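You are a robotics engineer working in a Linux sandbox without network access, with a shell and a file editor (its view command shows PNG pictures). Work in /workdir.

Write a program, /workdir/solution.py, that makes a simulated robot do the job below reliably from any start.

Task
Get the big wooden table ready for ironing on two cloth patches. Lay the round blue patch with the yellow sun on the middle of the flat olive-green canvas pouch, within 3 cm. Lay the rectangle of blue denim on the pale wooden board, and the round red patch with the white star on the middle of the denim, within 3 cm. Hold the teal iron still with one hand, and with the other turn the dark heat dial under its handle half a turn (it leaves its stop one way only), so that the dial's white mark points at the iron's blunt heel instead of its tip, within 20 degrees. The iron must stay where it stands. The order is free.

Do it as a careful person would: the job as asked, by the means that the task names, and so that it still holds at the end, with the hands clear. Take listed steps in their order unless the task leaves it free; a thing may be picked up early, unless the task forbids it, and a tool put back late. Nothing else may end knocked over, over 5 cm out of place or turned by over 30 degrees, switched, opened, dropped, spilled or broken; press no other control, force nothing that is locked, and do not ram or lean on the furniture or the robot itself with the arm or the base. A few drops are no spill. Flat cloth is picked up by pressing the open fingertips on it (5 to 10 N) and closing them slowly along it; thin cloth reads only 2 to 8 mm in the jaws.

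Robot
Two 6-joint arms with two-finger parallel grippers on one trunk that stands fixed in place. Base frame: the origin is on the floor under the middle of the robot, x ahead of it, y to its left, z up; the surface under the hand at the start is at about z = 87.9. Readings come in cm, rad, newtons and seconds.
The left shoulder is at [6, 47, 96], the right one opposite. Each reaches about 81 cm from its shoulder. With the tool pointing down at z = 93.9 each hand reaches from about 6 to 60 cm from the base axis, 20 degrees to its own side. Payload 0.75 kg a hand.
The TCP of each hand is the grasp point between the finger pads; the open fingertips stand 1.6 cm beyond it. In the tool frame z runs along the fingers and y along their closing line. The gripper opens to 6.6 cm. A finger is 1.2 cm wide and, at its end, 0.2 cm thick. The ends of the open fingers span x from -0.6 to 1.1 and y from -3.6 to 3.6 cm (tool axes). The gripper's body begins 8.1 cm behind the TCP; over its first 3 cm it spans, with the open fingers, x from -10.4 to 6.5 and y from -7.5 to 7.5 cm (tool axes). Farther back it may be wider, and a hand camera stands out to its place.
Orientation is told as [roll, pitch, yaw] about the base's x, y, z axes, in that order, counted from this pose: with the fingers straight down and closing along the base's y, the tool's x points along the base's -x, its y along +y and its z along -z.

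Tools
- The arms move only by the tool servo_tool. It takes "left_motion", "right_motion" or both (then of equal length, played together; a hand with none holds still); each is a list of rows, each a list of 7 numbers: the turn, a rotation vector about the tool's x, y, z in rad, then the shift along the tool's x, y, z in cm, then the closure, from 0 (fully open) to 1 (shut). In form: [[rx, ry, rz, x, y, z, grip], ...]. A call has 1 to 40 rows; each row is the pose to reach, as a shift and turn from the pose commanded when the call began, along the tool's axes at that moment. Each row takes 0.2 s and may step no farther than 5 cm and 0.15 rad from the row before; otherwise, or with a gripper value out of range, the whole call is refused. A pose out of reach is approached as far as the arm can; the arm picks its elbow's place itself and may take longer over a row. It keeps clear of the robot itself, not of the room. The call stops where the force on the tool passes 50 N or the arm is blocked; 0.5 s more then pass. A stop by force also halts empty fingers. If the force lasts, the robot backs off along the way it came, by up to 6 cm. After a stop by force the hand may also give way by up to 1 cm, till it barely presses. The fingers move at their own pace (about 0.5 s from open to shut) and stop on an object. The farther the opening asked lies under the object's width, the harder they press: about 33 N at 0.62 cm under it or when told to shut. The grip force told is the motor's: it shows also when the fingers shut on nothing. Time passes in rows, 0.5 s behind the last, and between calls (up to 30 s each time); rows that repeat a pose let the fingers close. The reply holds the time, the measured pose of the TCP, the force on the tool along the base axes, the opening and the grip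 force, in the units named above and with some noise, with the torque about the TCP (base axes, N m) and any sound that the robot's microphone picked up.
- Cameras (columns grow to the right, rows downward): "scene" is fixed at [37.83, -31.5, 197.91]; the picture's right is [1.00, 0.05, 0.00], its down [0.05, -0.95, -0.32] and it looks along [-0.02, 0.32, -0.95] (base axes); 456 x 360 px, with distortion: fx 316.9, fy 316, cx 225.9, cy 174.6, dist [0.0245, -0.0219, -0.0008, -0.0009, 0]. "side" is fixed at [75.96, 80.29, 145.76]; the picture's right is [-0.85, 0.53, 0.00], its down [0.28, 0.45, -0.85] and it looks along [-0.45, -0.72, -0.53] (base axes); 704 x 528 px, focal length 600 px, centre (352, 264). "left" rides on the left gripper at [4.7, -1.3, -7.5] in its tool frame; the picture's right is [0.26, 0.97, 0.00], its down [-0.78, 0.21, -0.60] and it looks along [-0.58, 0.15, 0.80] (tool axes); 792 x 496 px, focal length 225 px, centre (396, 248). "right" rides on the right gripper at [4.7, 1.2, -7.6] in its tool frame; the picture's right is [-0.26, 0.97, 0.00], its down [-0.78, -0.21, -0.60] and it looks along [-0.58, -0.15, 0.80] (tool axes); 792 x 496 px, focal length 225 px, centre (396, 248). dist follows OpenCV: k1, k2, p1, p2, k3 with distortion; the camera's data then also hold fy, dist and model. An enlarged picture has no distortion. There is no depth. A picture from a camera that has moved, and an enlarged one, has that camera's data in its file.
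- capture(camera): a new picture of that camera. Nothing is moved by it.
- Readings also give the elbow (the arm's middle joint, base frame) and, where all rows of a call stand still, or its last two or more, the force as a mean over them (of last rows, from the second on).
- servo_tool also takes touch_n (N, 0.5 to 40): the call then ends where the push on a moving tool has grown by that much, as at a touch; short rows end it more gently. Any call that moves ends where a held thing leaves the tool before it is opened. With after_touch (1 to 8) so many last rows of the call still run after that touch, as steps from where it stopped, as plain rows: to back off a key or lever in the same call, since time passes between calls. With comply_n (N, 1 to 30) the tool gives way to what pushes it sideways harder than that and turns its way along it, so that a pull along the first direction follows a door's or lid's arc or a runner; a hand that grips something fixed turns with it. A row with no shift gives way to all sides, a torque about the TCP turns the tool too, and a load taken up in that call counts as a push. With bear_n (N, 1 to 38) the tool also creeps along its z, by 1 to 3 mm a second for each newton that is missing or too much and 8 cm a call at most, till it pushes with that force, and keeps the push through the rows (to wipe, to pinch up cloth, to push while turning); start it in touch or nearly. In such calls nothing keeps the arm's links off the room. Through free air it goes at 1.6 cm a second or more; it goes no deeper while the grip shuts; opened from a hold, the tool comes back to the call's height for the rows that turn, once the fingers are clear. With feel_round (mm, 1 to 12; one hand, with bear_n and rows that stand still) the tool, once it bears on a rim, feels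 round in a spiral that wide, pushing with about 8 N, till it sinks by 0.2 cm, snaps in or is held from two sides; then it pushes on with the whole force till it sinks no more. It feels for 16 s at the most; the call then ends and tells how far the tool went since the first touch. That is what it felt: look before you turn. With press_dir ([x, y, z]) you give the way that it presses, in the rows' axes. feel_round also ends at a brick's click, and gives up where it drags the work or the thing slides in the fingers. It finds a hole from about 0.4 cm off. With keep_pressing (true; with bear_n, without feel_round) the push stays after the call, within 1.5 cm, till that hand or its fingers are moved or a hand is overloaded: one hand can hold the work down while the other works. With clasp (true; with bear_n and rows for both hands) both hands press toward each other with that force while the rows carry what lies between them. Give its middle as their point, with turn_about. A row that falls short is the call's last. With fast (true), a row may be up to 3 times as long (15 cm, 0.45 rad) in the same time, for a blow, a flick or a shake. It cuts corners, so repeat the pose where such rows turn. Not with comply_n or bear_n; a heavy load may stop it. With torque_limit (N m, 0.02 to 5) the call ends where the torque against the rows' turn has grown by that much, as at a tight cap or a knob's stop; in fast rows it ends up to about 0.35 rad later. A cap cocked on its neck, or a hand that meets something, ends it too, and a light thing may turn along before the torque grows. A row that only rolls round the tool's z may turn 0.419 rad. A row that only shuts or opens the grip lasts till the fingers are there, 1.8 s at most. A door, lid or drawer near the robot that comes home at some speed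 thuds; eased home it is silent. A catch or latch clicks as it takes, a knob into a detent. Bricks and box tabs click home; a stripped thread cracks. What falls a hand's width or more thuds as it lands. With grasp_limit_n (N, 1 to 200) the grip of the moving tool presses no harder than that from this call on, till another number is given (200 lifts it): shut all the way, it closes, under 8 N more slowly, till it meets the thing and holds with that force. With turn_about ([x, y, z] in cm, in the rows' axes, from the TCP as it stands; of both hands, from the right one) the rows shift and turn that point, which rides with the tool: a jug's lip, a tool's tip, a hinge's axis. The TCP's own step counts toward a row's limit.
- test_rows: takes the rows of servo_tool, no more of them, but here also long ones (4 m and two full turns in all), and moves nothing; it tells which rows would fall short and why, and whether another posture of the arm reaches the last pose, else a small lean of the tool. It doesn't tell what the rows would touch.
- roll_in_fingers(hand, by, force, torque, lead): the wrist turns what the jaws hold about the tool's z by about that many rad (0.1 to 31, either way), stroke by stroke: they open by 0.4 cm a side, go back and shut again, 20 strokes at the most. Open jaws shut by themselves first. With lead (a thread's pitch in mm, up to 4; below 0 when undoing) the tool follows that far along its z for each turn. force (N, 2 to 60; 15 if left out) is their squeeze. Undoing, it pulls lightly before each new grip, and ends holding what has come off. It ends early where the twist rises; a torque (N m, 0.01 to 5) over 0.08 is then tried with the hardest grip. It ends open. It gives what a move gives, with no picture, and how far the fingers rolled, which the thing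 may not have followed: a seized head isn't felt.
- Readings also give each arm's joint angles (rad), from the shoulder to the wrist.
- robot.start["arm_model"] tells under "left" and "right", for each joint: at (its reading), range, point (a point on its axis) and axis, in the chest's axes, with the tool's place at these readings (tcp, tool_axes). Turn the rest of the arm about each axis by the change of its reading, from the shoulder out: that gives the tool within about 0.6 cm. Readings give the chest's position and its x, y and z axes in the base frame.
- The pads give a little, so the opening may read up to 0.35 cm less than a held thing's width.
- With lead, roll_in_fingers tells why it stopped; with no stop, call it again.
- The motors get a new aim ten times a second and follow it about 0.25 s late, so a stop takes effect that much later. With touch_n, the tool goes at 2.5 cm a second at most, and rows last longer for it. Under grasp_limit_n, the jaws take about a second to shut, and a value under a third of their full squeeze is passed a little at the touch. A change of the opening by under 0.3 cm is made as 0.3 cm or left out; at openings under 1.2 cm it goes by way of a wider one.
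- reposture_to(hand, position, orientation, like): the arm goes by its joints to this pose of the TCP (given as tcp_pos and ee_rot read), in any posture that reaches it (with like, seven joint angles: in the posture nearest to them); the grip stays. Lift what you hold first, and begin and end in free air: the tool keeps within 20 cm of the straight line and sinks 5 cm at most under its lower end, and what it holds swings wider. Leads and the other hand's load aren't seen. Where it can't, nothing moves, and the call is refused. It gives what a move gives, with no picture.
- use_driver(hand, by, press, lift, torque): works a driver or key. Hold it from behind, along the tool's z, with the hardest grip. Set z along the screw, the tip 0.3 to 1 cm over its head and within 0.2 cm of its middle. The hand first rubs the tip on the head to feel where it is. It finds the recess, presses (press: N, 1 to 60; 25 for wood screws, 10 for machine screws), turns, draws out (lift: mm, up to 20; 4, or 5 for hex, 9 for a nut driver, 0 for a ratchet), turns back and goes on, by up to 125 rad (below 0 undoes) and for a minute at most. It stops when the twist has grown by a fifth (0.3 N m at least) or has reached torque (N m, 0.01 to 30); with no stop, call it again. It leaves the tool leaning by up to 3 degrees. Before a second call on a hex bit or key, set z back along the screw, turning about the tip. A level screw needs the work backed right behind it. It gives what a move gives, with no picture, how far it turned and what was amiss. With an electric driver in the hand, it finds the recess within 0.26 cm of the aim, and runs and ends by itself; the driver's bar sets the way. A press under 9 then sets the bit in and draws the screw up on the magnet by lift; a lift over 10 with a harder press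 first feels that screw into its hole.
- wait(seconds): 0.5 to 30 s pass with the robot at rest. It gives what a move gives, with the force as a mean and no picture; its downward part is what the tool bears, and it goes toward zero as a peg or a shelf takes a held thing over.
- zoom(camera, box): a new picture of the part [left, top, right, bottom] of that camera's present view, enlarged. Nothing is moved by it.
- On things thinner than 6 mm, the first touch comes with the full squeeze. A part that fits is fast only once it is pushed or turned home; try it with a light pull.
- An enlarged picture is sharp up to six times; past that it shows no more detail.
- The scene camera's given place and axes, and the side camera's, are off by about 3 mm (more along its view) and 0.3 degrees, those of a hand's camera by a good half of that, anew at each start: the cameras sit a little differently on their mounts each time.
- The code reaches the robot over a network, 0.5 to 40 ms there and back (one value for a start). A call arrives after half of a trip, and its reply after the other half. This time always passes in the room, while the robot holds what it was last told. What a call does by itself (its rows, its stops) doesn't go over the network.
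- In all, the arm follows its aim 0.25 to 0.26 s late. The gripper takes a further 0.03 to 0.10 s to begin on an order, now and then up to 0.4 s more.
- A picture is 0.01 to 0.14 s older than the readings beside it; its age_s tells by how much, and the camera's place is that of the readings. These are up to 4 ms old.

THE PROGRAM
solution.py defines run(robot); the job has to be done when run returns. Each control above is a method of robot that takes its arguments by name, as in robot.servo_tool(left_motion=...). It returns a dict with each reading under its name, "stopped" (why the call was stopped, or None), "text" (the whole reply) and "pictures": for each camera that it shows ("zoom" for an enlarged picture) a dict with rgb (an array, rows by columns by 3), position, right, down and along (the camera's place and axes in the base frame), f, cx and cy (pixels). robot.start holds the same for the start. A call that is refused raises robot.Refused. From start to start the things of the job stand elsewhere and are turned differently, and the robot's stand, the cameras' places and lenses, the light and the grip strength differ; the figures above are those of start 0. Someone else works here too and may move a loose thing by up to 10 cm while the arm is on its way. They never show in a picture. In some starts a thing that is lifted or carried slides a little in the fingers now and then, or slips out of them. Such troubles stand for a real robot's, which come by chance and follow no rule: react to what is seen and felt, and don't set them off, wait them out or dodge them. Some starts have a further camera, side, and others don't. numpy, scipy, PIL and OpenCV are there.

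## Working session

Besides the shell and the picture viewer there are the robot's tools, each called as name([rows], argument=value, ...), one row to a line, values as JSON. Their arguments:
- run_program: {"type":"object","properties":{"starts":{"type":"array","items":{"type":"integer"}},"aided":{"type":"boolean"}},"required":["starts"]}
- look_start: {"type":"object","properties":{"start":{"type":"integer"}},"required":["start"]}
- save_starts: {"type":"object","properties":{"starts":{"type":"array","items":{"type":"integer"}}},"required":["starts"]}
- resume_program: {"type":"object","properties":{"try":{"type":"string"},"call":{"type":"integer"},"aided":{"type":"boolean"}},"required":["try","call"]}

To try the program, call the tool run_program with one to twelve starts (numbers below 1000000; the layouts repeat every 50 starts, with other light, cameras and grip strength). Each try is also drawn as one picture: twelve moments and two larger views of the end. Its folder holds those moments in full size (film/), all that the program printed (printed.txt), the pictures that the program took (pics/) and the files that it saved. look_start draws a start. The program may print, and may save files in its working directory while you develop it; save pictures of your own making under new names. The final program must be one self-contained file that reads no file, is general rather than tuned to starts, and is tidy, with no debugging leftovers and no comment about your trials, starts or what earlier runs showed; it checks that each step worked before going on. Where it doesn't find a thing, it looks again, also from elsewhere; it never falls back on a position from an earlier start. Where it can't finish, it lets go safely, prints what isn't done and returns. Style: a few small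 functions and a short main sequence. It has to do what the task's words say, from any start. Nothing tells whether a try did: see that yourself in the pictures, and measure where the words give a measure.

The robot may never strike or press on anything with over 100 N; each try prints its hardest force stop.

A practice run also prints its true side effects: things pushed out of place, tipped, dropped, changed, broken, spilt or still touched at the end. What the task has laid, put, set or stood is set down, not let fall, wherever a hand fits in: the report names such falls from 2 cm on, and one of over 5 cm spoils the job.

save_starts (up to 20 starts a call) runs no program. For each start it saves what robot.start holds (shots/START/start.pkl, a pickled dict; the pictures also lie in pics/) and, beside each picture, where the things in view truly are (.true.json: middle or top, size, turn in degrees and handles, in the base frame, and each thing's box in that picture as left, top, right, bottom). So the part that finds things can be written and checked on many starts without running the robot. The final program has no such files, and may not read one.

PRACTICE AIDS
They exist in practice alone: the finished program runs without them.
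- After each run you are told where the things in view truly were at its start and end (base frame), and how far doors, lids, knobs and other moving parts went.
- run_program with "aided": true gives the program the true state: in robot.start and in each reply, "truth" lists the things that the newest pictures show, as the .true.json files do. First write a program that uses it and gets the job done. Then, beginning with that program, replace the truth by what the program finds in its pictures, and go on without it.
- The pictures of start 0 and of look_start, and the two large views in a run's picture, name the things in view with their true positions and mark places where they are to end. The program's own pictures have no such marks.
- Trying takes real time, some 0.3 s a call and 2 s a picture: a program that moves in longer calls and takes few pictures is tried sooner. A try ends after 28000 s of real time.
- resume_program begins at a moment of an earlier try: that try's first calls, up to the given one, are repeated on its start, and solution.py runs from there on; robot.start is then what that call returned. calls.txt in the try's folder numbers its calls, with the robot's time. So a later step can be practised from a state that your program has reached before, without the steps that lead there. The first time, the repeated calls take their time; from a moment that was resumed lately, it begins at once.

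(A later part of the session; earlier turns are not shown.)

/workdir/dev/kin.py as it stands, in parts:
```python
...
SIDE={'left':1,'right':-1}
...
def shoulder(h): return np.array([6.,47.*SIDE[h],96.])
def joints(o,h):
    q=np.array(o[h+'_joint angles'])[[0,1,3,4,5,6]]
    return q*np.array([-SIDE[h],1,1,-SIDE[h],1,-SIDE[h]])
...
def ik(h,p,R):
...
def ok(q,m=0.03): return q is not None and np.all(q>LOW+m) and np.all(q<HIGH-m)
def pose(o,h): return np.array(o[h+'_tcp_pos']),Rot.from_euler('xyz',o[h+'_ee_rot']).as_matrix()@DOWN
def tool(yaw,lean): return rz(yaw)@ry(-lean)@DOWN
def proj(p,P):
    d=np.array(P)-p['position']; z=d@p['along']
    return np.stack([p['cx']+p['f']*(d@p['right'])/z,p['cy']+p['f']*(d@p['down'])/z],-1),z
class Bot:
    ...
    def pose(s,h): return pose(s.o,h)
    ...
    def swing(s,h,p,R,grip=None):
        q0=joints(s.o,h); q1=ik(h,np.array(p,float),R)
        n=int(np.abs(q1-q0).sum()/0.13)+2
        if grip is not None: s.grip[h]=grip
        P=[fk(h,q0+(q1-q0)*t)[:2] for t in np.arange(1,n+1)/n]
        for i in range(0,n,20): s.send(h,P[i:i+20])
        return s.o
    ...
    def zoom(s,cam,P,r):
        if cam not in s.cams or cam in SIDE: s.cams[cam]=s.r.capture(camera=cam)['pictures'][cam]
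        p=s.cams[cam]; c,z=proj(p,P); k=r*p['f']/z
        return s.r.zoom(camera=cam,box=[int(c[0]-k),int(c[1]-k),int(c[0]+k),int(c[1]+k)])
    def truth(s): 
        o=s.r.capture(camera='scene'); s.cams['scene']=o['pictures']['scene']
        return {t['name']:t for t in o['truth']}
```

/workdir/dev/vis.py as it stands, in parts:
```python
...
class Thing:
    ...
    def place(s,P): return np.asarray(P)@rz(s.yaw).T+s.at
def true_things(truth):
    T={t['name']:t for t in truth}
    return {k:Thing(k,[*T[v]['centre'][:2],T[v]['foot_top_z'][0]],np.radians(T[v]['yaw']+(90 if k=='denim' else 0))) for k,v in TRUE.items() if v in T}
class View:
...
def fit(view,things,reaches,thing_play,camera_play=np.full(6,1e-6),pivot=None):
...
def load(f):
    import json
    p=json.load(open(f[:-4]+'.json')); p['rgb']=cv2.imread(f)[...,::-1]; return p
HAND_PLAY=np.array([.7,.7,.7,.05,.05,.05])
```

```bash
cd /workdir && cat dev/vis.py && cat dev/find.py
```

```text
from scipy.spatial import ConvexHull
def ring(r, z, x=0.0, y=0.0, n=24):
    a = np.linspace(0, 2 * np.pi, n, endpoint=False)
    return np.c_[x + r * np.cos(a), y + r * np.sin(a), np.full(n, z)]
def slab(length, width, *heights):
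    return np.array([[x * length / 2, y * width / 2, z] for x in (-1, 1) for y in (-1, 1) for z in heights])
def ball(x, z, r):
    return np.vstack([ring(r * np.cos(e), z + r * np.sin(e), x) for e in np.linspace(-1.5, 1.5, 11)])
def iron_parts(body,handle,dial,button):
    B=np.array([[x,s*y,z] for x,y,z in body for s in(-1,1)])
    K=[ring(r,z,x) if i in(0,len(handle)-1) else ball(x,z,r) for i,(x,z,r) in enumerate(handle)]
    parts=[('teal',B),('dial',np.vstack([ring(dial[0],dial[1],1.5),ring(dial[2],dial[3],1.5)]))]
    parts+=[('white',np.vstack(K[i:i+2])) for i in range(len(K)-1)]
    parts+=[('dial',np.vstack([ring(button[2],z,button[0],s*button[1]) for z in button[3:]])) for s in(-1,1)]
    return parts
BODY=[(-14.0,0.2,0.8),(-10,2.0,.8),(-6,3.3,.8),(-2,4.3,.8),(2,5.05,.8),(7,5.6,.8),(13.8,5.8,1.0),(-12,0.15,4.3),(-8.5,.95,6.3),(-3,1.9,7.0),(3,2.55,7.3),(13.1,3.2,7.35),(-8,2.1,4),(-2,3.8,4.6),(5,4.4,4.7),(14,5.0,4.9)]
HANDLE=[(-7.02,6.37,1.9),(-5.85,10.74,1.75),(-4.21,12.72,1.42),(8.35,13.31,1.3),(11.48,10.92,1.67),(11.96,7.45,1.91)]
DIAL=(2.04,7.4,1.9,8.2); BUTTON=(-4,.83,.55,13.7,14.5)
DISC=np.vstack([ring(3.4,0.03),ring(3.5,0.15),ring(3.4,0.27)])
SHAPES={'blue patch':[('blue',DISC)],'red patch':[('red',DISC)],'denim':[('blue',slab(11,8.5,0,.3))],'board':[('pale',slab(24,14,2))],
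 'pouch':[('olive',np.vstack([ball(0,0,.8)+c for c in slab(15.4,10.4,.8,1.2)]))],'iron':iron_parts(BODY,HANDLE,DIAL,BUTTON)}
TRUE={'blue patch':'iron-on patch','red patch':'sew-on patch','denim':'stiffened denim cuff','board':'sanded sign board','pouch':'stiff canvas pouch','iron':'iron'}
TINTS={'blue':(-1,0,1),'red':(1,-1,0),'olive':(-1.6,1.6,-.6),'pale':(-1.6,3,-1.1),'teal':(-1.6,1.6,0),'white':(.7,-.3,.9),'dial':(-1,.4,0)}
class Thing:
    def __init__(s,name,at,yaw): s.name,s.at,s.yaw=name,np.array(at,float),yaw
    def place(s,P): return np.asarray(P)@rz(s.yaw).T+s.at
def true_things(truth):
    T={t['name']:t for t in truth}
    return {k:Thing(k,[*T[v]['centre'][:2],T[v]['foot_top_z'][0]],np.radians(T[v]['yaw']+(90 if k=='denim' else 0))) for k,v in TRUE.items() if v in T}
class View:
    def __init__(s,pic):
        s.at=np.array(pic['position'],float); s.axes=np.array([pic['right'],pic['down'],pic['along']]).T
        s.f=np.array([pic['f'],pic.get('fy',pic['f'])]); s.c=np.array([pic['cx'],pic['cy']])-0.5
        rgb=pic['rgb']
        if 'dist' in pic: rgb=cv2.undistort(rgb,np.array([[s.f[0],0,s.c[0]],[0,s.f[1],s.c[1]],[0,0,1]]),np.array(pic['dist'],float))
        s.rgb=cv2.GaussianBlur(rgb.astype(np.float32),(0,0),0.7)
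        s.log=np.log(s.rgb+25)
        top=s.rgb.max(2); s.robot=((top<85)&(top-s.rgb.min(2)<10+0.2*top)).astype(np.float32)
    def project(s,P):
        d=(P-s.at)@s.axes
        return d[...,:2]/np.maximum(d[...,2:],0.5)*s.f+s.c
    def sample(s,img,uv,border=0):
        uv=uv.astype(np.float32)
        return cv2.remap(img,uv[...,0],uv[...,1],cv2.INTER_LINEAR,borderValue=border)
def outline(view,thing,spacing=4):
    hulls=[]
    for tint,P in SHAPES[thing.name]:
        P=thing.place(P); uv=view.project(P); hull=ConvexHull(uv,qhull_options='QJ'); hulls.append((tint,P,uv,hull))
    out=[]
    for i,(tint,P,uv,hull) in enumerate(hulls):
        k=np.r_[hull.vertices,hull.vertices[0]]; side=np.diff(uv[k],axis=0); L=np.linalg.norm(side,axis=1)+1e-9; run=np.r_[0,np.cumsum(L)]
        at=np.arange(spacing/2,run[-1],max(spacing,run[-1]/400)); j=np.searchsorted(run,at)-1; t=((at-run[j])/L[j])[:,None]
        pts=P[k[j]]*(1-t)+P[k[j+1]]*t; nor=side[j][:,::-1]*[1,-1]/L[j,None]; px=view.project(pts)
        ahead=(P-view.at)@view.axes[:,2]>1
        keep=ahead[k[j]]&ahead[k[j+1]]
        for m,(other,_,_,h) in enumerate(hulls):
            if m>i or(m!=i and other==tint): keep&=((px+nor)@h.equations[:,:2].T+h.equations[:,2]).max(1)>0
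        out.append((pts[keep],nor[keep],np.tile(TINTS[tint],(keep.sum(),1)),np.c_[np.full(len(j),i),k[j],k[j+1],t][keep]))
    return [np.vstack(a) for a in zip(*out)]
def snap(view,thing,reach):
    pts,nor,tint,ids=outline(view,thing)
    steps=np.linspace(-1.4,1.4,29)*reach
    uv=view.project(pts)[:,None]+steps[:,None]*nor[:,None]
    along=nor[:,None,::-1]*[1,-1]
    prof=sum(np.einsum('nsc,nc->ns',view.sample(view.log,uv+a*along),tint) for a in(-1.3,0,1.3))/3
    seen=view.sample(view.robot,uv,1).max(1)<0.3
    drop=cv2.filter2D(prof,-1,np.array([[1,2,3,3,0,-3,-3,-2,-1]])/9)[:,3:-3]
    k=drop[:,1:-1].argmax(1)+1; a,b,c=(drop[np.arange(len(k)),k+d] for d in(-1,0,1))
    off=steps[k+3]+np.clip((a-c)/(2*(a-2*b+c)-1e-9),-1,1)*(steps[1]-steps[0])
    good=seen&(b>=np.maximum(a,c))&(b>0.03)
    return pts[good],nor[good],off[good],np.minimum(b[good]/0.12,1),seen.sum(),len(seen),ids[good]
def fit(view,things,reaches,thing_play,camera_play=np.full(6,1e-6),pivot=None):
    play=np.r_[camera_play,np.tile([thing_play,thing_play,thing_play/10],len(things))]
    total=np.zeros(len(play)); pivot=view.at if pivot is None else pivot
    for reach in reaches:
        J,r,w=[],[],[]
        for i,thing in enumerate(things):
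            pts,nor,off,weight,seen,n,_=snap(view,thing,reach)
            thing.match=(np.abs(off)<reach/2).sum()/max(seen,1); thing.seen=seen/n
            d=(pts-view.at)@view.axes; g=nor*view.f/d[:,2:]
            g=np.c_[g,-(g*d[:,:2]).sum(1)/d[:,2]]@view.axes.T
            rows=np.zeros((len(g),len(play)))
            rows[:,:3],rows[:,3:6]=-g,-np.cross(pts-pivot,g)
            rows[:,6+3*i:9+3*i]=np.c_[g[:,:2],np.cross(pts-thing.at,g)[:,2]]
            J.append(rows); r.append(off); w.append(weight)
        J,r,w=np.vstack(J),np.concatenate(r),np.concatenate(w)
        step=np.zeros(len(play))
        for scale in reach*np.array([2,1,.5,.3,.3]):
            k=w/(1+((r-J@step)/scale)**2)**2/(reach/2)**2
            H=J.T@(J*k[:,None])+np.diag(play**-2)
            step=np.linalg.solve(H,J.T@(k*r)-total/play**2)
        total+=step; turn=Rot.from_rotvec(step[3:6]).as_matrix()
        view.at=pivot+step[:3]+turn@(view.at-pivot); view.axes=turn@view.axes; pivot=pivot+step[:3]
        for thing,(dx,dy,dyaw) in zip(things,step[6:].reshape(-1,3)):
            thing.at=thing.at+[dx,dy,0]; thing.yaw+=dyaw
    return total,np.sqrt(np.diag(np.linalg.inv(H)))
def draw(view,things,z=1):
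    im=cv2.resize(view.rgb.astype(np.uint8)[...,::-1],None,fx=z,fy=z)
    for t in things:
        for u in view.project(outline(view,t)[0]): cv2.circle(im,tuple(int(round((v+.5)*z-.5)) for v in u),1,(255,0,255),-1)
    return im
def load(f):
    import json
    p=json.load(open(f[:-4]+'.json')); p['rgb']=cv2.imread(f)[...,::-1]; return p
HAND_PLAY=np.array([.7,.7,.7,.05,.05,.05])
CELL=0.35
GRID=np.stack(np.meshgrid(np.arange(10,82,CELL),np.arange(-70,76,CELL),indexing='ij'),-1)
FOOT={'blue patch':(.3,.3),'red patch':(.3,.2),'denim':(.3,.4),'board':(2,.15),'pouch':(1.6,.3),'iron':(3,.4)}
def top_view(view,tint,z):
    uv=view.project(np.dstack([GRID,np.full(GRID.shape[:2],z)]))
    shade=view.sample(view.log@np.float32(tint),uv); seen=view.sample(view.robot,uv,1)<0.3
    return shade,seen
def stencil(name,yaw):
    P=(SHAPES[name][0][1]@rz(yaw).T)[:,:2]; n=int((np.linalg.norm(P,axis=1).max()+2)/CELL)
    xy=np.stack(np.meshgrid(*[np.arange(-n,n+1)*CELL]*2,indexing='ij'),-1)
    eq=ConvexHull(P).equations; out=(xy@eq[:,:2].T+eq[:,2]).max(2)
    inner=(out<0)&(out>-(2.2 if name!='iron' else 9)); outer=(out>=0)&(out<1.6)
    if name.endswith('patch'): outer|=out<-2.6
    return inner.astype(np.float32),outer.astype(np.float32)
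def candidates(view,name,z,count=3):
    height,contrast=FOOT[name]
    shade,seen=top_view(view,TINTS[SHAPES[name][0][0]],z+height); seen=seen.astype(np.float32)
    yaws=[0] if name.endswith('patch') else np.radians(np.arange(0,360 if name=='iron' else 180,7.5))
    S=[]
    for yaw in yaws:
        stats=[]
        for k in stencil(name,yaw):
            n,m,v=(cv2.filter2D(seen*shade**e,-1,k/k.sum(),borderType=0) for e in(0,1,2)); n=np.maximum(n,1e-3)
            stats.append((n,m/n,np.maximum(v/n-(m/n)**2,0)))
        (n1,m1,v1),(n0,m0,v0)=stats; d=m1-m0
        S.append(d/np.sqrt(d*d+2*(v0+v1)+contrast**2/4)*np.clip(np.minimum(n0+.2,n1)/.7,0,1))
    S=np.array(S); out=[]
    for _ in range(count):
        a,i,j=np.unravel_index(S.argmax(),S.shape); t=Thing(name,[*GRID[i,j],z],yaws[a]); t.score=S[a,i,j]; out.append(t)
        S[:,np.linalg.norm(GRID-GRID[i,j],axis=2)<6]=-1
    return out
def table_edge(view,z,things):
    shade,seen=top_view(view,(2.2,0,-1.2),z)
    rise=np.clip(cv2.filter2D(shade,-1,np.array([[-1,-1,0,1,1]]).T/2),-.3,.6)
    return shade,seen,rise
```

```bash
cd /workdir && cat dev/e0.py && cat dev/e4.py && cat dev/lay.py dev/sheet.py dev/t3.py
```

```text
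np.set_printoptions(precision=2,suppress=True)
def err(b,h,names):
    o=b.r.capture(camera=h); p,R=b.pose(h); T=true_things(o['truth']); b.T.update({t['name']:t for t in o['truth']})
    v=View(o['pictures'][h]); tot,sd=fit(v,[T[k] for k in names if k in T],[25,15,8,5,3,3],.1,HAND_PLAY,p)
    dR=Rot.from_rotvec(tot[3:6]).as_matrix(); b.slope=np.degrees((dR@R)[2,1]).round(1)
    return tot[:3],dR
def rep(b,h,name,tag,r=7):
    o=b.zoom('side',np.array(b.T[name]['centre'])+[0,0,1],r); b.T.update({t['name']:t for t in o['truth']}); t=b.T[name]
    print(tag,b.o[h+'_tcp_pos'],b.o[h+'_contact_force'],b.o[h+'_finger_gap'],b.o[h+'_gripper_force'],t['centre'],t['size'],t['tilt'],t['foot_top_z'],b.o['stopped'])
def goto(b,h,names,off,R0,grip,zs=(5,3,2.4)):
    name=TRUE[names[0]]; dp=np.zeros(3); R=R0
    for z in zs:
        c=np.array(b.T[name]['centre'])
        b.line(h,c+off+[0,0,z]-dp,R,step=3 if z==zs[0] else 1,grip=grip); dp,dR=err(b,h,names); R=dR.T@R0
    b.dp,b.dR=dp,dR
    return R
import pickle
def run(robot):
    b=Bot(robot); b.cams.update({k:v for k,v in robot.start['pictures'].items() if k in('scene','side')}); D=[]
    h='left'; p=np.array([42,40,108.]); d=b.cams['side']['position']-(p+[0,0,10]); d/=np.linalg.norm(d)
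    s=np.cross([0,0,1],d); s/=np.linalg.norm(s); z=np.cross(s,d)
    for R in (np.array([-d,np.cross(z,-d),z]).T,np.array([np.cross(d,z),d,z]).T):
        print(ik(h,p,R).round(2)); b.swing(h,p,R); D.append((b.pose(h),b.zoom('side',p-R[:,2]*10,17)['pictures']['zoom']))
    pickle.dump(D,open('d.pkl','wb'))
    h='right'
    for sg in(1,-1):
      for y in(-45,-38,-30,-20):
        out=[]
        for x in(22,28,34):
            be=np.radians(45); a=np.array([1.,0,0]); z=a*np.cos(be)-[0,0,np.sin(be)]; yy=sg*(a*np.sin(be)+[0,0,np.cos(be)]); R=np.array([np.cross(yy,z),yy,z]).T
            p=np.array([x,y,88.])-z*3.5; q0=joints(b.o,h); q1=ik(h,p,R); p0,R0=b.pose(h)
            rows=[[float(v) for v in(*Rot.from_matrix(R0.T@R).as_rotvec(),*(R0.T@(p-p0)),0)] for p,R in [fk(h,q0+(q1-q0)*t)[:2] for t in np.arange(1,21)/20]]
            t=robot.test_rows(right_motion=rows)['text']
            print(sg,y,x,q1.round(1),t[:150] if 'short' in t else 'ok')
import pickle,json,glob,os,numpy as np,cv2
def truth(n):
    T={}
    for f in sorted(glob.glob(f'/workdir/shots/{n}/pics/*.true.json')):
        for t in json.load(open(f))['things']:
            T.setdefault((t['name'],tuple(t['centre'])),t)
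    return list(T.values())
def start(n): return pickle.load(open(f'/workdir/shots/{n}/start.pkl','rb'))
if __name__=='__main__':
  ims=[]
  for n in range(20):
    s=start(n);T=truth(n)
    print(n,list(s['pictures']),s['pictures']['scene']['position'],s['pictures']['scene']['rgb'].shape,s['pictures']['scene']['f'],s['pictures']['left']['rgb'].shape,s['pictures']['left']['f'],s['left_tcp_pos'],s['right_tcp_pos'],s['chest position'])
    for t in T:
        if t['name'] in('yarn core','thread cone'): continue
        print('    ',t['name'],t['centre'],t.get('size'),t.get('yaw'),t.get('foot_top_z'),t.get('now'),t.get('axis'),t.get('shut_open'))
    ims.append(cv2.resize(s['pictures']['scene']['rgb'],(456,360)))
  for k in range(2):
    g=np.vstack([np.hstack(ims[k*12+r*4:k*12+r*4+4]) for r in range(3 if k==0 else 2)])
    cv2.imwrite(f'dev/g{k}.png',g[...,::-1])
import cv2,glob,sys,numpy as np,os
def sheet(files,cols=4,w=480,out='/workdir/dev/v.png'):
    ims=[]
    for f in files:
        im=cv2.imread(f) if isinstance(f,str) else f
        h=int(w*0.7); s=min(w/im.shape[1],h/im.shape[0]); r=cv2.resize(im,None,fx=s,fy=s,interpolation=cv2.INTER_AREA)
        c=np.zeros((h,w,3),np.uint8); c[:r.shape[0],:r.shape[1]]=r[:h,:w]
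        if isinstance(f,str): cv2.putText(c,f.split('/')[-3][-8:]+'/'+os.path.basename(f)[:-4] if f.count('/')>1 else f,(3,14),0,0.45,(255,0,255),1)
        ims.append(c)
    while len(ims)%cols: ims.append(ims[0]*0)
    cv2.imwrite(out,np.vstack([np.hstack(ims[i:i+cols]) for i in range(0,len(ims),cols)]))
if __name__=='__main__':
    sheet(sys.argv[3:],int(sys.argv[1]),int(sys.argv[2]))
import sys,json,pickle,glob,time; sys.path.insert(0,'dev')
from kin import *; from sheet import sheet; from lay import *
exec(open('dev/vis.py').read()); exec(open('dev/find.py').read())
np.set_printoptions(precision=2,suppress=True,linewidth=200)
R={k:[] for k in SHAPES}; ims=[]; t0=time.time()
for n in range(30):
    v=View(start(n)['pictures']['scene']); T=true_things(truth(n))
    for k in SHAPES:
        C=candidates(v,k,88); e=[np.linalg.norm((c.at-T[k].at)[:2]) for c in C]
        for c in C: fit(v,[c],[5,3,2.5,2.5],2)
        good=[c for c,x in zip(C,e) if x<4]; bad=[c for c,x in zip(C,e) if x>=4]
        g=good[0] if good else None; per={'iron':360}.get(k,180)
        dy=0 if not g or 'patch' in k else abs((np.degrees(g.yaw-T[k].yaw)+per/2)%per-per/2)
        R[k].append([g.score if g else 0,bad[0].score,g.match if g else 0,bad[0].match,np.linalg.norm((g.at-T[k].at)[:2]) if g else 9,dy])
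        if e[0]>4 or dy>4 or R[k][-1][4]>1.6: print(n,k,np.array(R[k][-1]),bad[0].at)
    uv=v.project(np.dstack([GRID,np.full(GRID.shape[:2],88)])); ims.append(v.sample(v.rgb,uv)[:110,:,::-1].astype(np.uint8))
for k,r in R.items(): print(k,*np.percentile(r,[0,10,50,100],axis=0).T)
print(time.time()-t0)
cv2.imwrite('dev/v.png',np.vstack([np.hstack(ims[i:i+4]) for i in range(0,28,4)]))
```

```bash
cd /workdir && python3 - <<'E'
import re
s=open('dev/kin.py').read()
s=s.replace("return s.r.zoom(camera=cam,box=[int(c[0]-k),int(c[1]-k),int(c[0]+k),int(c[1]+k)])","H,W=p['rgb'].shape[:2]; k=min(k,H/2-1); c=np.clip(c,k,[W-k-1,H-k-1])\n        return s.r.zoom(camera=cam,box=[int(c[0]-k),int(c[1]-k),int(c[0]+k),int(c[1]+k)])")
open('dev/kin.py','w').write(s)
E
cat dev/kin.py dev/e4.py > solution.py; python3 dev/sheet.py 2 800 start0/pics/000_scene.png start0/pics/000_side.png start0/pics/000_left.png start0/pics/000_right.png
```

```text
(no output)
```

View /workdir/dev/v.png

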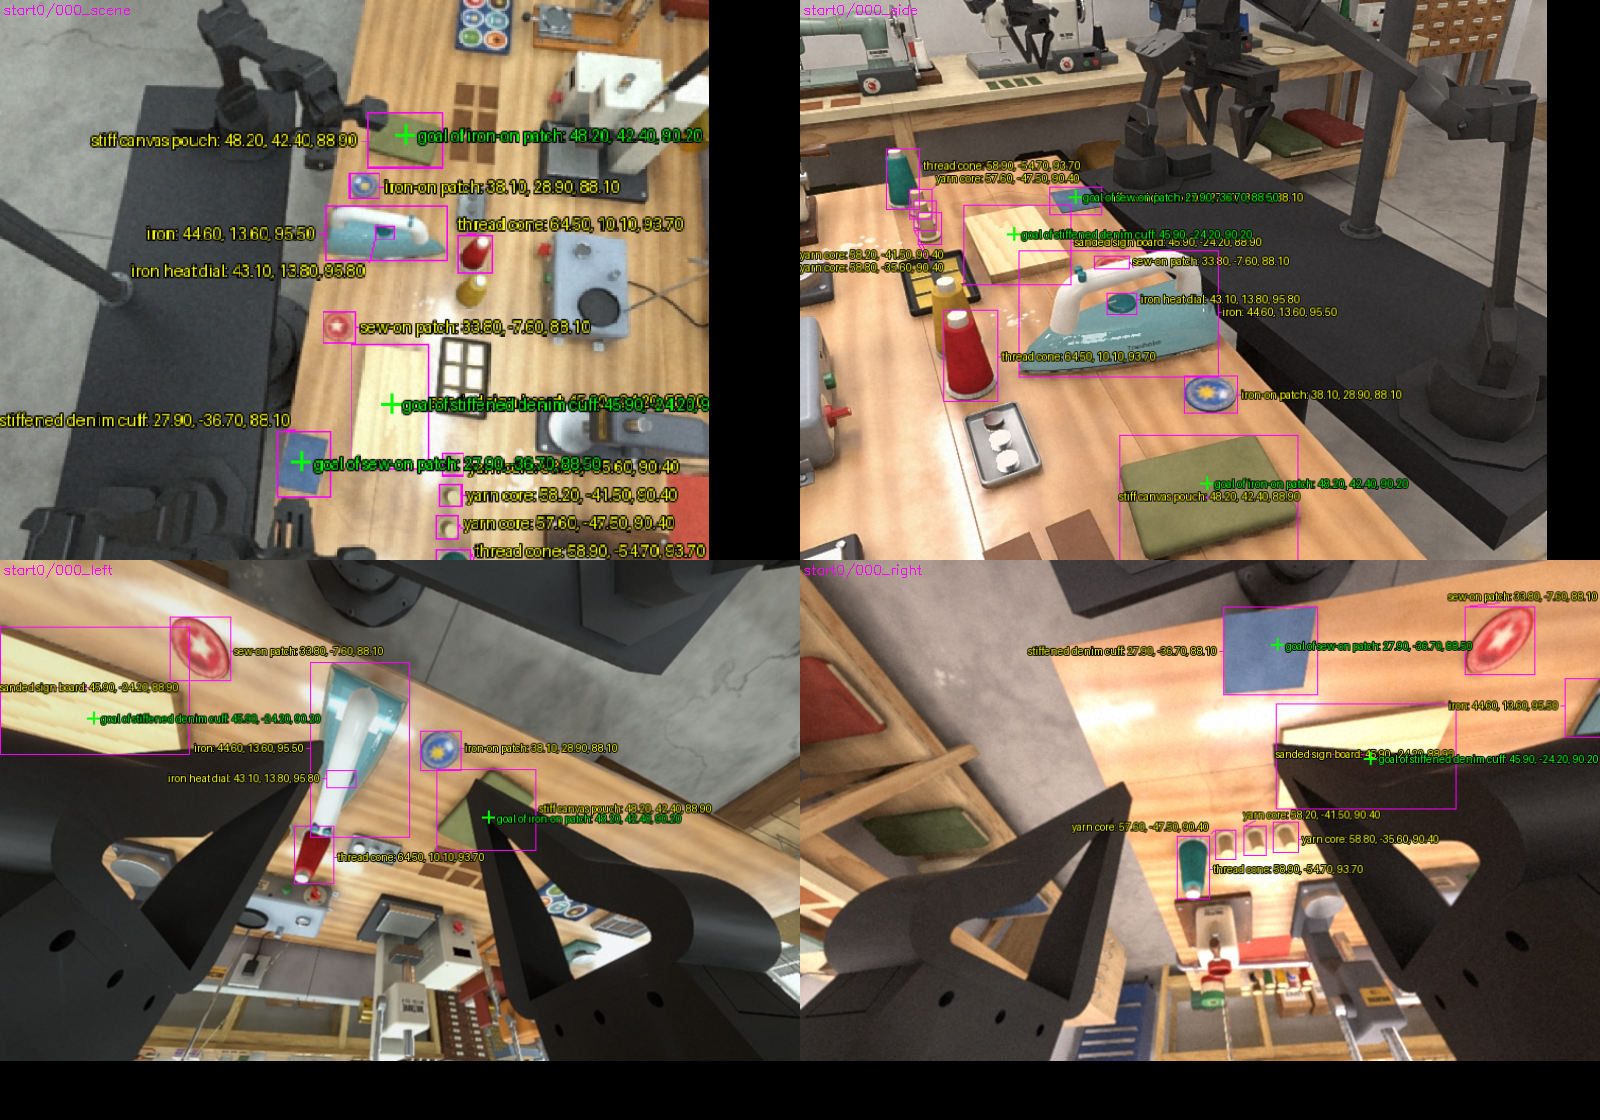

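run_program(starts=[2], aided=true)

```text
start 2: the program ran to its end; ended at 8 s after 28 calls; force stops 0; side effects: none; picture: runs/015_start2/film.png
truly, at the start (base frame, cm): iron-on patch middle [41.6, 31.9, 88.1], turned -103.0 degrees; stiff canvas pouch middle [55.0, 37.0, 89.0], turned 83.0 degrees; stiffened denim cuff middle [41.0, -28.5, 88.1], turned -21.0 degrees; sanded sign board middle [54.2, -22.7, 89.0], turned -90.0 degrees; sew-on patch middle [36.0, -6.6, 88.1], turned -68.0 degrees; iron middle [43.4, 16.9, 95.5], turned 177.0 degrees; iron heat dial middle [41.9, 16.9, 95.9], turned to 0.0 degrees (shut 0.0, open 270.0)
truly, at the end (base frame, cm): iron-on patch middle [41.6, 31.9, 88.1], turned -103.0 degrees; stiff canvas pouch middle [55.0, 37.0, 89.0], turned 83.0 degrees; stiffened denim cuff middle [41.0, -28.5, 88.1], turned -21.0 degrees; sanded sign board middle [54.2, -22.7, 89.0], turned -90.0 degrees; sew-on patch middle [36.0, -6.6, 88.1], turned -68.0 degrees; iron middle [43.4, 16.9, 95.5], turned 177.0 degrees; iron heat dial middle [41.9, 16.9, 95.9], turned to 0.0 degrees (shut 0.0, open 270.0); leather label middle [66.4, 44.0, 88.1], turned -88.0 degrees; leather label middle [66.4, 52.5, 88.1], turned -90.0 degrees; steel bobbin middle [70.4, 30.7, 88.9], turned -90.0 degrees; steel bobbin middle [70.5, 27.1, 88.9], turned -90.0 degrees; leather label middle [72.9, 44.1, 88.1], turned -86.0 degrees; bobbin dish middle [70.5, 27.1, 88.6], turned -90.0 degrees; leather label middle [66.3, 61.0, 88.1], turned -90.0 degrees; wound bobbin middle [70.5, 23.5, 88.9], turned -90.0 degrees; leather label middle [72.9, 52.6, 88.1], turned -90.0 degrees
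truly, parts that move: iron heat dial turns from 0 (shut) to 270 (open) degrees: 0 at the start, 0 to 0 on the way, 0 at the end
hort: row 15, 16, 17, 18, 19, 20 (row 15: joint 6 at its end (1 is at the shoulder); short by 0.3 cm and 0.96 rad; no clear pos
1 -38 28 [ 1.  -0.6  2.9 -1.1  0.7 -2.9] right hand would fall short: row 15, 16, 17, 18, 19, 20 (row 15: joint 6 at its end (1 is at the shoulder); short by 0.3 cm and 0.698 rad; another pos
1 -38 34 [ 0.7 -0.4  2.8 -1.3  0.5 -2.9] right hand would fall short: row 15, 16, 17, 18, 19, 20 (row 15: joint 6 at its end (1 is at the shoulder); short by 0.4 cm and 0.593 rad; another pos
1 -30 22 [ 1.6 -0.3  2.7 -1.   1.1 -2.5] right hand would fall short: row 15, 16, 17, 18, 19, 20 (row 15: joint 6 at its end (1 is at the shoulder); short by 0.5 cm and 1.082 rad; another pos
1 -30 28 [ 1.3 -0.3  2.7 -1.1  0.8 -2.6] right hand would fall short: row 15, 16, 17, 18, 19, 20 (row 15: joint 6 at its end (1 is at the shoulder); short by 0.5 cm and 0.925 rad; another pos
1 -30 34 [ 1.  -0.2  2.6 -1.3  0.7 -2.7] right hand would fall short: row 15, 16, 17, 18, 19, 20 (row 15: joint 6 at its end (1 is at the shoulder); short by 0.4 cm and 0.82 rad; another post
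1 -20 22 [ 1.6  0.   2.4 -0.9  1.1 -2.5] right hand would fall short: row 15, 16, 17, 18, 19, 20 (row 15: joint 6 at its end (1 is at the shoulder); short by 0.5 cm and 1.152 rad; another pos
1 -20 28 [ 1.4  0.   2.3 -1.   0.9 -2.6] right hand would fall short: row 15, 16, 17, 18, 19, 20 (row 15: joint 6 at its end (1 is at the shoulder); short by 0.5 cm and 1.047 rad; another pos
1 -20 34 [ 1.2  0.1  2.3 -1.1  0.8 -2.7] right hand would fall short: row 15, 16, 17, 18, 19, 20 (row 15: joint 6 at its end (1 is at the shoulder); short by 0.5 cm and 0.942 rad; another pos
-1 -45 22 [ 1.9 -1.3  3.  -0.7  1.7  0.3] right hand would fall short: row 15, 16, 17, 18, 19, 20 (row 15: the arm would meet the robot's body; short by 0.6 cm and 0.035 rad; no clear posture 
-1 -45 28 [ 0.4 -0.9  3.  -0.6  0.4 -0.7] ok
-1 -45 34 [ 0.2 -0.6  2.9 -1.1  0.1 -0.3] ok
-1 -38 22 [ 1.6 -0.7  2.9 -0.9  1.2  0.5] right hand would fall short: row 20 (row 20: the arm would meet the robot's body; short by 1.0 cm and 0.087 rad; no clear posture reaches the last pos
-1 -38 28 [ 1.  -0.6  2.9 -1.1  0.7  0.3] ok
-1 -38 34 [ 0.7 -0.4  2.8 -1.3  0.5  0.2] ok
-1 -30 22 [ 1.6 -0.3  2.7 -1.   1.1  0.7] ok
-1 -30 28 [ 1.3 -0.3  2.7 -1.1  0.8  0.5] ok
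-1 -30 34 [ 1.  -0.2  2.6 -1.3  0.7  0.4] ok
-1 -20 22 [ 1.6  0.   2.4 -0.9  1.1  0.6] ok
-1 -20 28 [ 1.4  0.   2.3 -1.   0.9  0.5] ok
-1 -20 34 [ 1.2  0.1  2.3 -1.1  0.8  0.4] ok
```

```bash
cd /workdir && python3 - <<'E'
import sys,pickle; sys.path.insert(0,'dev')
from kin import *
D=pickle.load(open('runs/015_start2/d.pkl','rb')); ims=[]
for i,((p,R),pic) in enumerate(D):
    im=cv2.resize(np.clip((pic['rgb'][...,::-1]/255.)**0.6*255,0,255).astype(np.uint8),None,fx=1.3,fy=1.3)
    ax=1 if i==0 else 0
    for a in range(-12,13,2):
        for z in range(-24,5,2):
            P=p+R[:,ax]*a+R[:,2]*z; u=proj(pic,P)[0]*1.3
            cv2.circle(im,(int(u[0]),int(u[1])),3 if (a%10==0 and z%10==0) else 1,(0,255,255) if a==0 or z==0 else (0,255,0),-1)
    ims.append(im); print(im.shape,np.linalg.norm(pic['position']-p))
cv2.imwrite('dev/v.png',np.hstack(ims))
E
```

```text
(686, 915, 3) 64.72033606216827
(686, 915, 3) 64.47989221455012
```

View /workdir/dev/v.png

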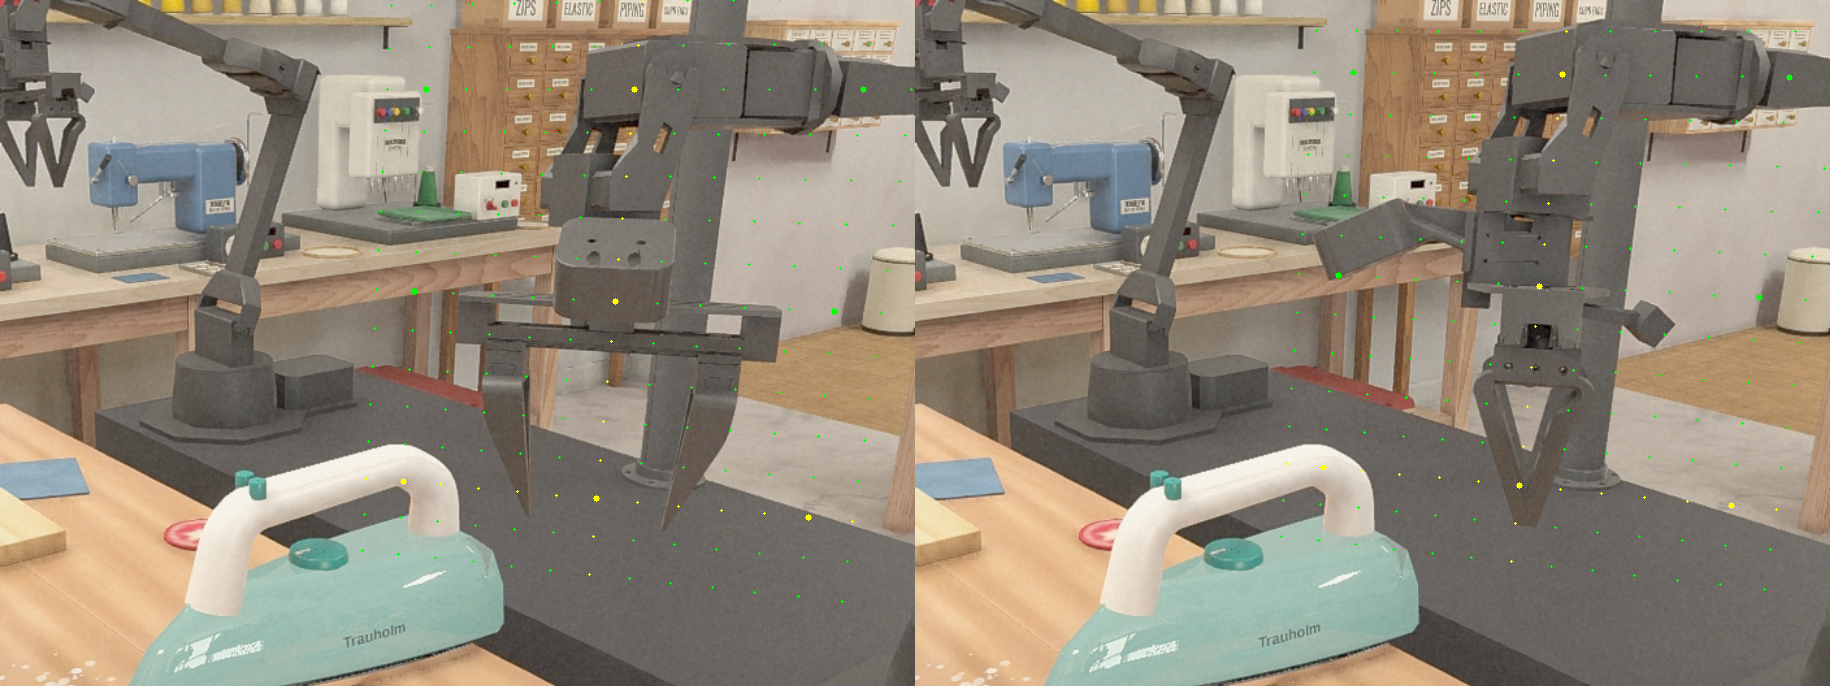

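```bash
cd /workdir && cat > dev/e5.py <<'E'
np.set_printoptions(precision=2,suppress=True)
def run(robot):
    b=Bot(robot); h='left'; T=true_things(robot.capture(camera='scene')['truth'])
    b.swing('right',[22,-64,116],tool(-.8,.1))
    def rows(r): b.o=robot.servo_tool(left_motion=r); print(r[-1][:6],b.o['left_tcp_pos'],b.o['left_ee_rot'])
    b.swing(h,[48,30,110],tool(0,0)); print(b.o['left_tcp_pos'],b.o['left_ee_rot'])
    for z in(0,0,.3,.3,.3,.3,-.3,-.3,-.3,-.3,-.3,-.3,4,-4,4,-4): rows([[0,0,0,0,0,z,0]]*2)
    c=(T['blue patch'].at+T['pouch'].at)/2
    for d,yaw,lean in(([0,0,20],0,0),([0,0,20],1.5,0),([0,0,20],-1.5,0),([-5,0,20],2.5,0),([8,-3,20],0,.3),([8,-3,20],-1,.4),([0,8,20],1,-.3),([0,-40,22],-.5,.2)):
        if not ok(ik(h,c+d,tool(yaw,lean))): continue
        b.swing(h,c+d,tool(yaw,lean)); o=robot.capture(camera=h); p,R=b.pose(h); T=true_things(o['truth'])
        v=View(o['pictures'][h]); tot,sd=fit(v,list(T.values()),[25,15,8,5,3,3],.05,HAND_PLAY,p)
        print(joints(b.o,h).round(1),'base',tot[:3],np.degrees(tot[3:6]).round(1),'tool',R.T@tot[:3],np.degrees(R.T@tot[3:6]).round(1),np.degrees(sd[3:6].max()).round(1))
E
cat dev/kin.py dev/vis.py dev/e5.py > solution.py
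```

```text
(no output)
```

run_program(starts=[2,5], aided=true)

```text
start 2: the program crashed; ended at 25 s after 23 calls; force stops 0; side effects: none; picture: runs/016_start2/film.png
truly, at the start (base frame, cm): iron-on patch middle [41.6, 31.9, 88.1], turned -103.0 degrees; stiff canvas pouch middle [55.0, 37.0, 89.0], turned 83.0 degrees; stiffened denim cuff middle [41.0, -28.5, 88.1], turned -21.0 degrees; sanded sign board middle [54.2, -22.7, 89.0], turned -90.0 degrees; sew-on patch middle [36.0, -6.6, 88.1], turned -68.0 degrees; iron middle [43.4, 16.9, 95.5], turned 177.0 degrees; iron heat dial middle [41.9, 16.9, 95.9], turned to 0.0 degrees (shut 0.0, open 270.0)
truly, at the end (base frame, cm): iron-on patch middle [41.6, 31.9, 88.1], turned -103.0 degrees; stiff canvas pouch middle [55.0, 37.0, 89.0], turned 83.0 degrees; stiffened denim cuff middle [41.0, -28.5, 88.1], turned -21.0 degrees; sanded sign board middle [54.2, -22.7, 89.0], turned -90.0 degrees; sew-on patch middle [36.0, -6.6, 88.1], turned -68.0 degrees; iron middle [43.4, 16.9, 95.5], turned 177.0 degrees; iron heat dial middle [41.9, 16.9, 95.9], turned to 0.0 degrees (shut 0.0, open 270.0); leather label middle [66.4, 44.0, 88.1], turned -88.0 degrees; steel bobbin middle [70.4, 30.7, 88.9], turned -90.0 degrees; steel bobbin middle [70.5, 27.1, 88.9], turned -90.0 degrees; bobbin dish middle [70.5, 27.1, 88.6], turned -90.0 degrees; wound bobbin middle [70.5, 23.5, 88.9], turned -90.0 degrees; leather label middle [66.4, 52.5, 88.1], turned -90.0 degrees; leather label middle [72.9, 44.1, 88.1], turned -86.0 degrees; thread cone middle [71.5, 14.1, 93.7], turned 114.0 degrees; leather label middle [72.9, 52.6, 88.1], turned -90.0 degrees
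truly, parts that move: iron heat dial turns from 0 (shut) to 270 (open) degrees: 0 at the start, 0 to 0 on the way, 0 at the end
, 110.34] [-0.007, 0.005, 0.002]
[0, 0, 0, 0, 0, 0.3] [48.03, 30.09, 109.99] [-0.007, 0.003, 0.002]
[0, 0, 0, 0, 0, 0.3] [48.08, 30.06, 109.48] [-0.005, 0.007, 0.003]
[0, 0, 0, 0, 0, 0.3] [48.13, 30.05, 108.98] [-0.004, 0.012, 0.003]
[0, 0, 0, 0, 0, 0.3] [48.19, 30.03, 108.76] [-0.005, 0.012, 0.003]
[0, 0, 0, 0, 0, -0.3] [48.16, 30.04, 108.75] [-0.004, 0.012, 0.003]
[0, 0, 0, 0, 0, -0.3] [48.04, 30.08, 108.94] [-0.002, 0.016, 0.003]
[0, 0, 0, 0, 0, -0.3] [48.06, 30.09, 109.09] [-0.003, 0.014, 0.003]
[0, 0, 0, 0, 0, -0.3] [48.01, 30.1, 109.74] [-0.005, 0.007, 0.002]
[0, 0, 0, 0, 0, -0.3] [47.96, 30.1, 110.27] [-0.008, 0.004, 0.002]
[0, 0, 0, 0, 0, -0.3] [47.94, 30.13, 110.59] [-0.009, 0.0, 0.002]
[0, 0, 0, 0, 0, 4] [48.36, 29.97, 105.25] [0.003, 0.031, 0.004]
[0, 0, 0, 0, 0, -4] [47.96, 30.12, 110.53] [-0.009, 0.0, 0.002]
[0, 0, 0, 0, 0, 4] [48.37, 29.96, 105.25] [0.003, 0.032, 0.003]
[0, 0, 0, 0, 0, -4] [47.99, 30.13, 110.6] [-0.009, 0.0, 0.002]
[-0.3  0.3  1.1 -0.   1.7 -0.3] base [ 0.07 -0.14  0.04] [-0.5  1.1 -0.6] tool [-0.07 -0.14 -0.04] [0.5 1.1 0.6] 0.2
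Traceback (most recent call last):
  File "solution.py", line 182, in run
    v=View(o['pictures'][h]); tot,sd=fit(v,list(T.values()),[25,15,8,5,3,3],.05,HAND_PLAY,p)
                                     ~~~^^^^^^^^^^^^^^^^^^^^^^^^^^^^^^^^^^^^^^^^^^^^^^^^^^^^
  File "solution.py", line 143, in fit
    pts,nor,off,weight,seen,n,_=snap(view,thing,reach)
                                ~~~~^^^^^^^^^^^^^^^^^^
  File "solution.py", line 130, in snap
    prof=sum(np.einsum('nsc,nc->ns',view.sample(view.log,uv+a*along),tint) for a in(-1.3,0,1.3))/3
         ~~~^^^^^^^^^^^^^^^^^^^^^^^^^^^^^^^^^^^^^^^^^^^^^^^^^^^^^^^^^^^^^^^^^^^^^^^^^^^^^^^^^^^^
  File "solution.py", line 130, in <genexpr>
    prof=sum(np.einsum('nsc,nc->ns',view.sample(view.log,uv+a*along),tint) for a in(-1.3,0,1.3))/3
                                    ~~~~~~~~~~~^^^^^^^^^^^^^^^^^^^^^
  File "solution.py", line 109, in sample
    return cv2.remap(img,uv[...,0],uv[...,1],cv2.INTER_LINEAR,borderValue=border)
           ~~~~~~~~~^^^^^^^^^^^^^^^^^^^^^^^^^^^^^^^^^^^^^^^^^^^^^^^^^^^^^^^^^^^^^
cv2.error: OpenCV(4.12.0) /io/opencv/modules/imgproc/src/imgwarp.cpp:1703: error: (-215:Assertion failed) !_map1.empty() in function 'remap'

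start 5: the program crashed; ended at 28 s after 23 calls; force stops 0; side effects: none; picture: runs/016_start5/film.png
truly, at the start (base frame, cm): iron-on patch middle [32.9, 46.1, 87.4], turned -10.0 degrees; stiff canvas pouch middle [45.9, 36.0, 88.3], turned -1.0 degrees; stiffened denim cuff middle [42.8, -33.6, 87.4], turned -70.0 degrees; sanded sign board middle [57.4, -18.3, 88.3], turned -83.0 degrees; sew-on patch middle [39.6, -10.8, 87.4], turned -148.0 degrees; iron middle [43.5, 15.3, 94.8], turned 13.0 degrees; iron heat dial middle [45.0, 15.6, 95.2], turned to 0.0 degrees (shut 0.0, open 270.0)
truly, at the end (base frame, cm): iron-on patch middle [32.9, 46.1, 87.4], turned -10.0 degrees; stiff canvas pouch middle [45.9, 36.0, 88.3], turned -1.0 degrees; stiffened denim cuff middle [42.8, -33.6, 87.4], turned -70.0 degrees; sanded sign board middle [57.4, -18.3, 88.3], turned -83.0 degrees; sew-on patch middle [39.6, -10.8, 87.4], turned -148.0 degrees; iron middle [43.5, 15.3, 94.8], turned 13.0 degrees; iron heat dial middle [45.0, 15.6, 95.2], turned to 0.0 degrees (shut 0.0, open 270.0); leather label middle [59.5, 48.4, 87.4], turned -81.0 degrees; leather label middle [58.5, 56.8, 87.4], turned -83.0 degrees; steel bobbin middle [65.1, 35.6, 88.2], turned -83.0 degrees; steel bobbin middle [65.5, 32.0, 88.2], turned -83.0 degrees; bobbin dish middle [65.5, 32.0, 87.9], turned -83.0 degrees; leather label middle [66.0, 49.2, 87.4], turned -80.0 degrees; wound bobbin middle [65.9, 28.4, 88.2], turned -83.0 degrees; leather label middle [57.5, 65.3, 87.4], turned -83.0 degrees; leather label middle [65.0, 57.6, 87.4], turned -84.0 degrees
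truly, parts that move: iron heat dial turns from 0 (shut) to 270 (open) degrees: 0 at the start, 0 to 0 on the way, 0 at the end
14, 110.1] [-0.005, 0.007, 0.004]
[0, 0, 0, 0, 0, 0.3] [47.79, 30.09, 110.06] [-0.009, 0.0, 0.004]
[0, 0, 0, 0, 0, 0.3] [47.91, 30.06, 109.78] [-0.011, -0.004, 0.003]
[0, 0, 0, 0, 0, 0.3] [47.98, 30.03, 109.42] [-0.011, -0.004, 0.005]
[0, 0, 0, 0, 0, 0.3] [48.04, 30.01, 109.0] [-0.009, -0.002, 0.005]
[0, 0, 0, 0, 0, -0.3] [47.99, 30.04, 109.0] [-0.009, 0.002, 0.003]
[0, 0, 0, 0, 0, -0.3] [47.89, 30.07, 109.39] [-0.009, 0.002, 0.003]
[0, 0, 0, 0, 0, -0.3] [47.86, 30.09, 109.76] [-0.009, 0.002, 0.003]
[0, 0, 0, 0, 0, -0.3] [47.89, 30.07, 110.08] [-0.009, 0.0, 0.003]
[0, 0, 0, 0, 0, -0.3] [47.81, 30.12, 110.37] [-0.007, 0.002, 0.003]
[0, 0, 0, 0, 0, -0.3] [47.86, 30.1, 110.68] [-0.009, 0.0, 0.003]
[0, 0, 0, 0, 0, 4] [48.28, 29.93, 105.5] [0.002, 0.024, 0.005]
[0, 0, 0, 0, 0, -4] [47.88, 30.06, 110.63] [-0.009, 0.0, 0.004]
[0, 0, 0, 0, 0, 4] [48.38, 30.01, 105.7] [0.0, 0.023, 0.003]
[0, 0, 0, 0, 0, -4] [47.94, 30.2, 110.51] [-0.007, 0.002, 0.004]
[-0.2 -0.   1.6 -0.   1.6 -0.2] base [-0.17 -0.39  0.28] [-0.2 -2.4 -1.7] tool [ 0.18 -0.39 -0.27] [ 0.2 -2.4  1.7] 0.3
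Traceback (most recent call last):
  File "solution.py", line 182, in run
    v=View(o['pictures'][h]); tot,sd=fit(v,list(T.values()),[25,15,8,5,3,3],.05,HAND_PLAY,p)
                                     ~~~^^^^^^^^^^^^^^^^^^^^^^^^^^^^^^^^^^^^^^^^^^^^^^^^^^^^
  File "solution.py", line 143, in fit
    pts,nor,off,weight,seen,n,_=snap(view,thing,reach)
                                ~~~~^^^^^^^^^^^^^^^^^^
  File "solution.py", line 130, in snap
    prof=sum(np.einsum('nsc,nc->ns',view.sample(view.log,uv+a*along),tint) for a in(-1.3,0,1.3))/3
         ~~~^^^^^^^^^^^^^^^^^^^^^^^^^^^^^^^^^^^^^^^^^^^^^^^^^^^^^^^^^^^^^^^^^^^^^^^^^^^^^^^^^^^^
  File "solution.py", line 130, in <genexpr>
    prof=sum(np.einsum('nsc,nc->ns',view.sample(view.log,uv+a*along),tint) for a in(-1.3,0,1.3))/3
                                    ~~~~~~~~~~~^^^^^^^^^^^^^^^^^^^^^
  File "solution.py", line 109, in sample
    return cv2.remap(img,uv[...,0],uv[...,1],cv2.INTER_LINEAR,borderValue=border)
           ~~~~~~~~~^^^^^^^^^^^^^^^^^^^^^^^^^^^^^^^^^^^^^^^^^^^^^^^^^^^^^^^^^^^^^
cv2.error: OpenCV(4.12.0) /io/opencv/modules/imgproc/src/imgwarp.cpp:1703: error: (-215:Assertion failed) !_map1.empty() in function 'remap'
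```

```bash
cd /workdir && python3 - <<'E'
import sys; sys.path.insert(0,'dev')
from kin import *; from lay import *
exec(open('dev/vis.py').read())
np.set_printoptions(precision=0,suppress=True,linewidth=200)
for n in range(30):
    tr=truth(n); T=true_things(tr); I=T['iron']; d=I.place([1.5,0,8]); s=''
    for h in SIDE:
        v=(d-shoulder(h))[:2]; az=np.arctan2(v[1],v[0]); off=(np.degrees(az-I.yaw))%180-90
        s+=' %s D%3.0f off%4.0f h%3.0f'%(h[0],np.linalg.norm(v),off,min(np.linalg.norm((I.place([x,0,13])-shoulder(h))[:2]) for x in(-6,11)))
    cones=[np.array(t['centre'][:2])-d[:2] for t in tr if t['name']=='thread cone']; c=min(cones,key=np.linalg.norm)
    D=lambda k,h: np.linalg.norm((T[k].at-shoulder(h))[:2])
    print('%2d'%n,d[:2],'%4.0f'%np.degrees(I.yaw),s,'cone',c,'blue %.0f pouch %.0f red %.0f board %.0f'%(D('blue patch','left'),D('pouch','left'),D('red patch','right'),D('board','right')),T['denim'].at[:2])
E
```

```text
 0 [43. 14.]  172  l D 50 off  56 h 42 r D 71 off -23 h 68 cone [21. -4.] blue 37 pouch 42 red 48 board 46 [ 28. -37.]Traceback (most recent call last):
  File "<stdin>", line 10, in <module>
ValueError: min() iterable argument is empty
```

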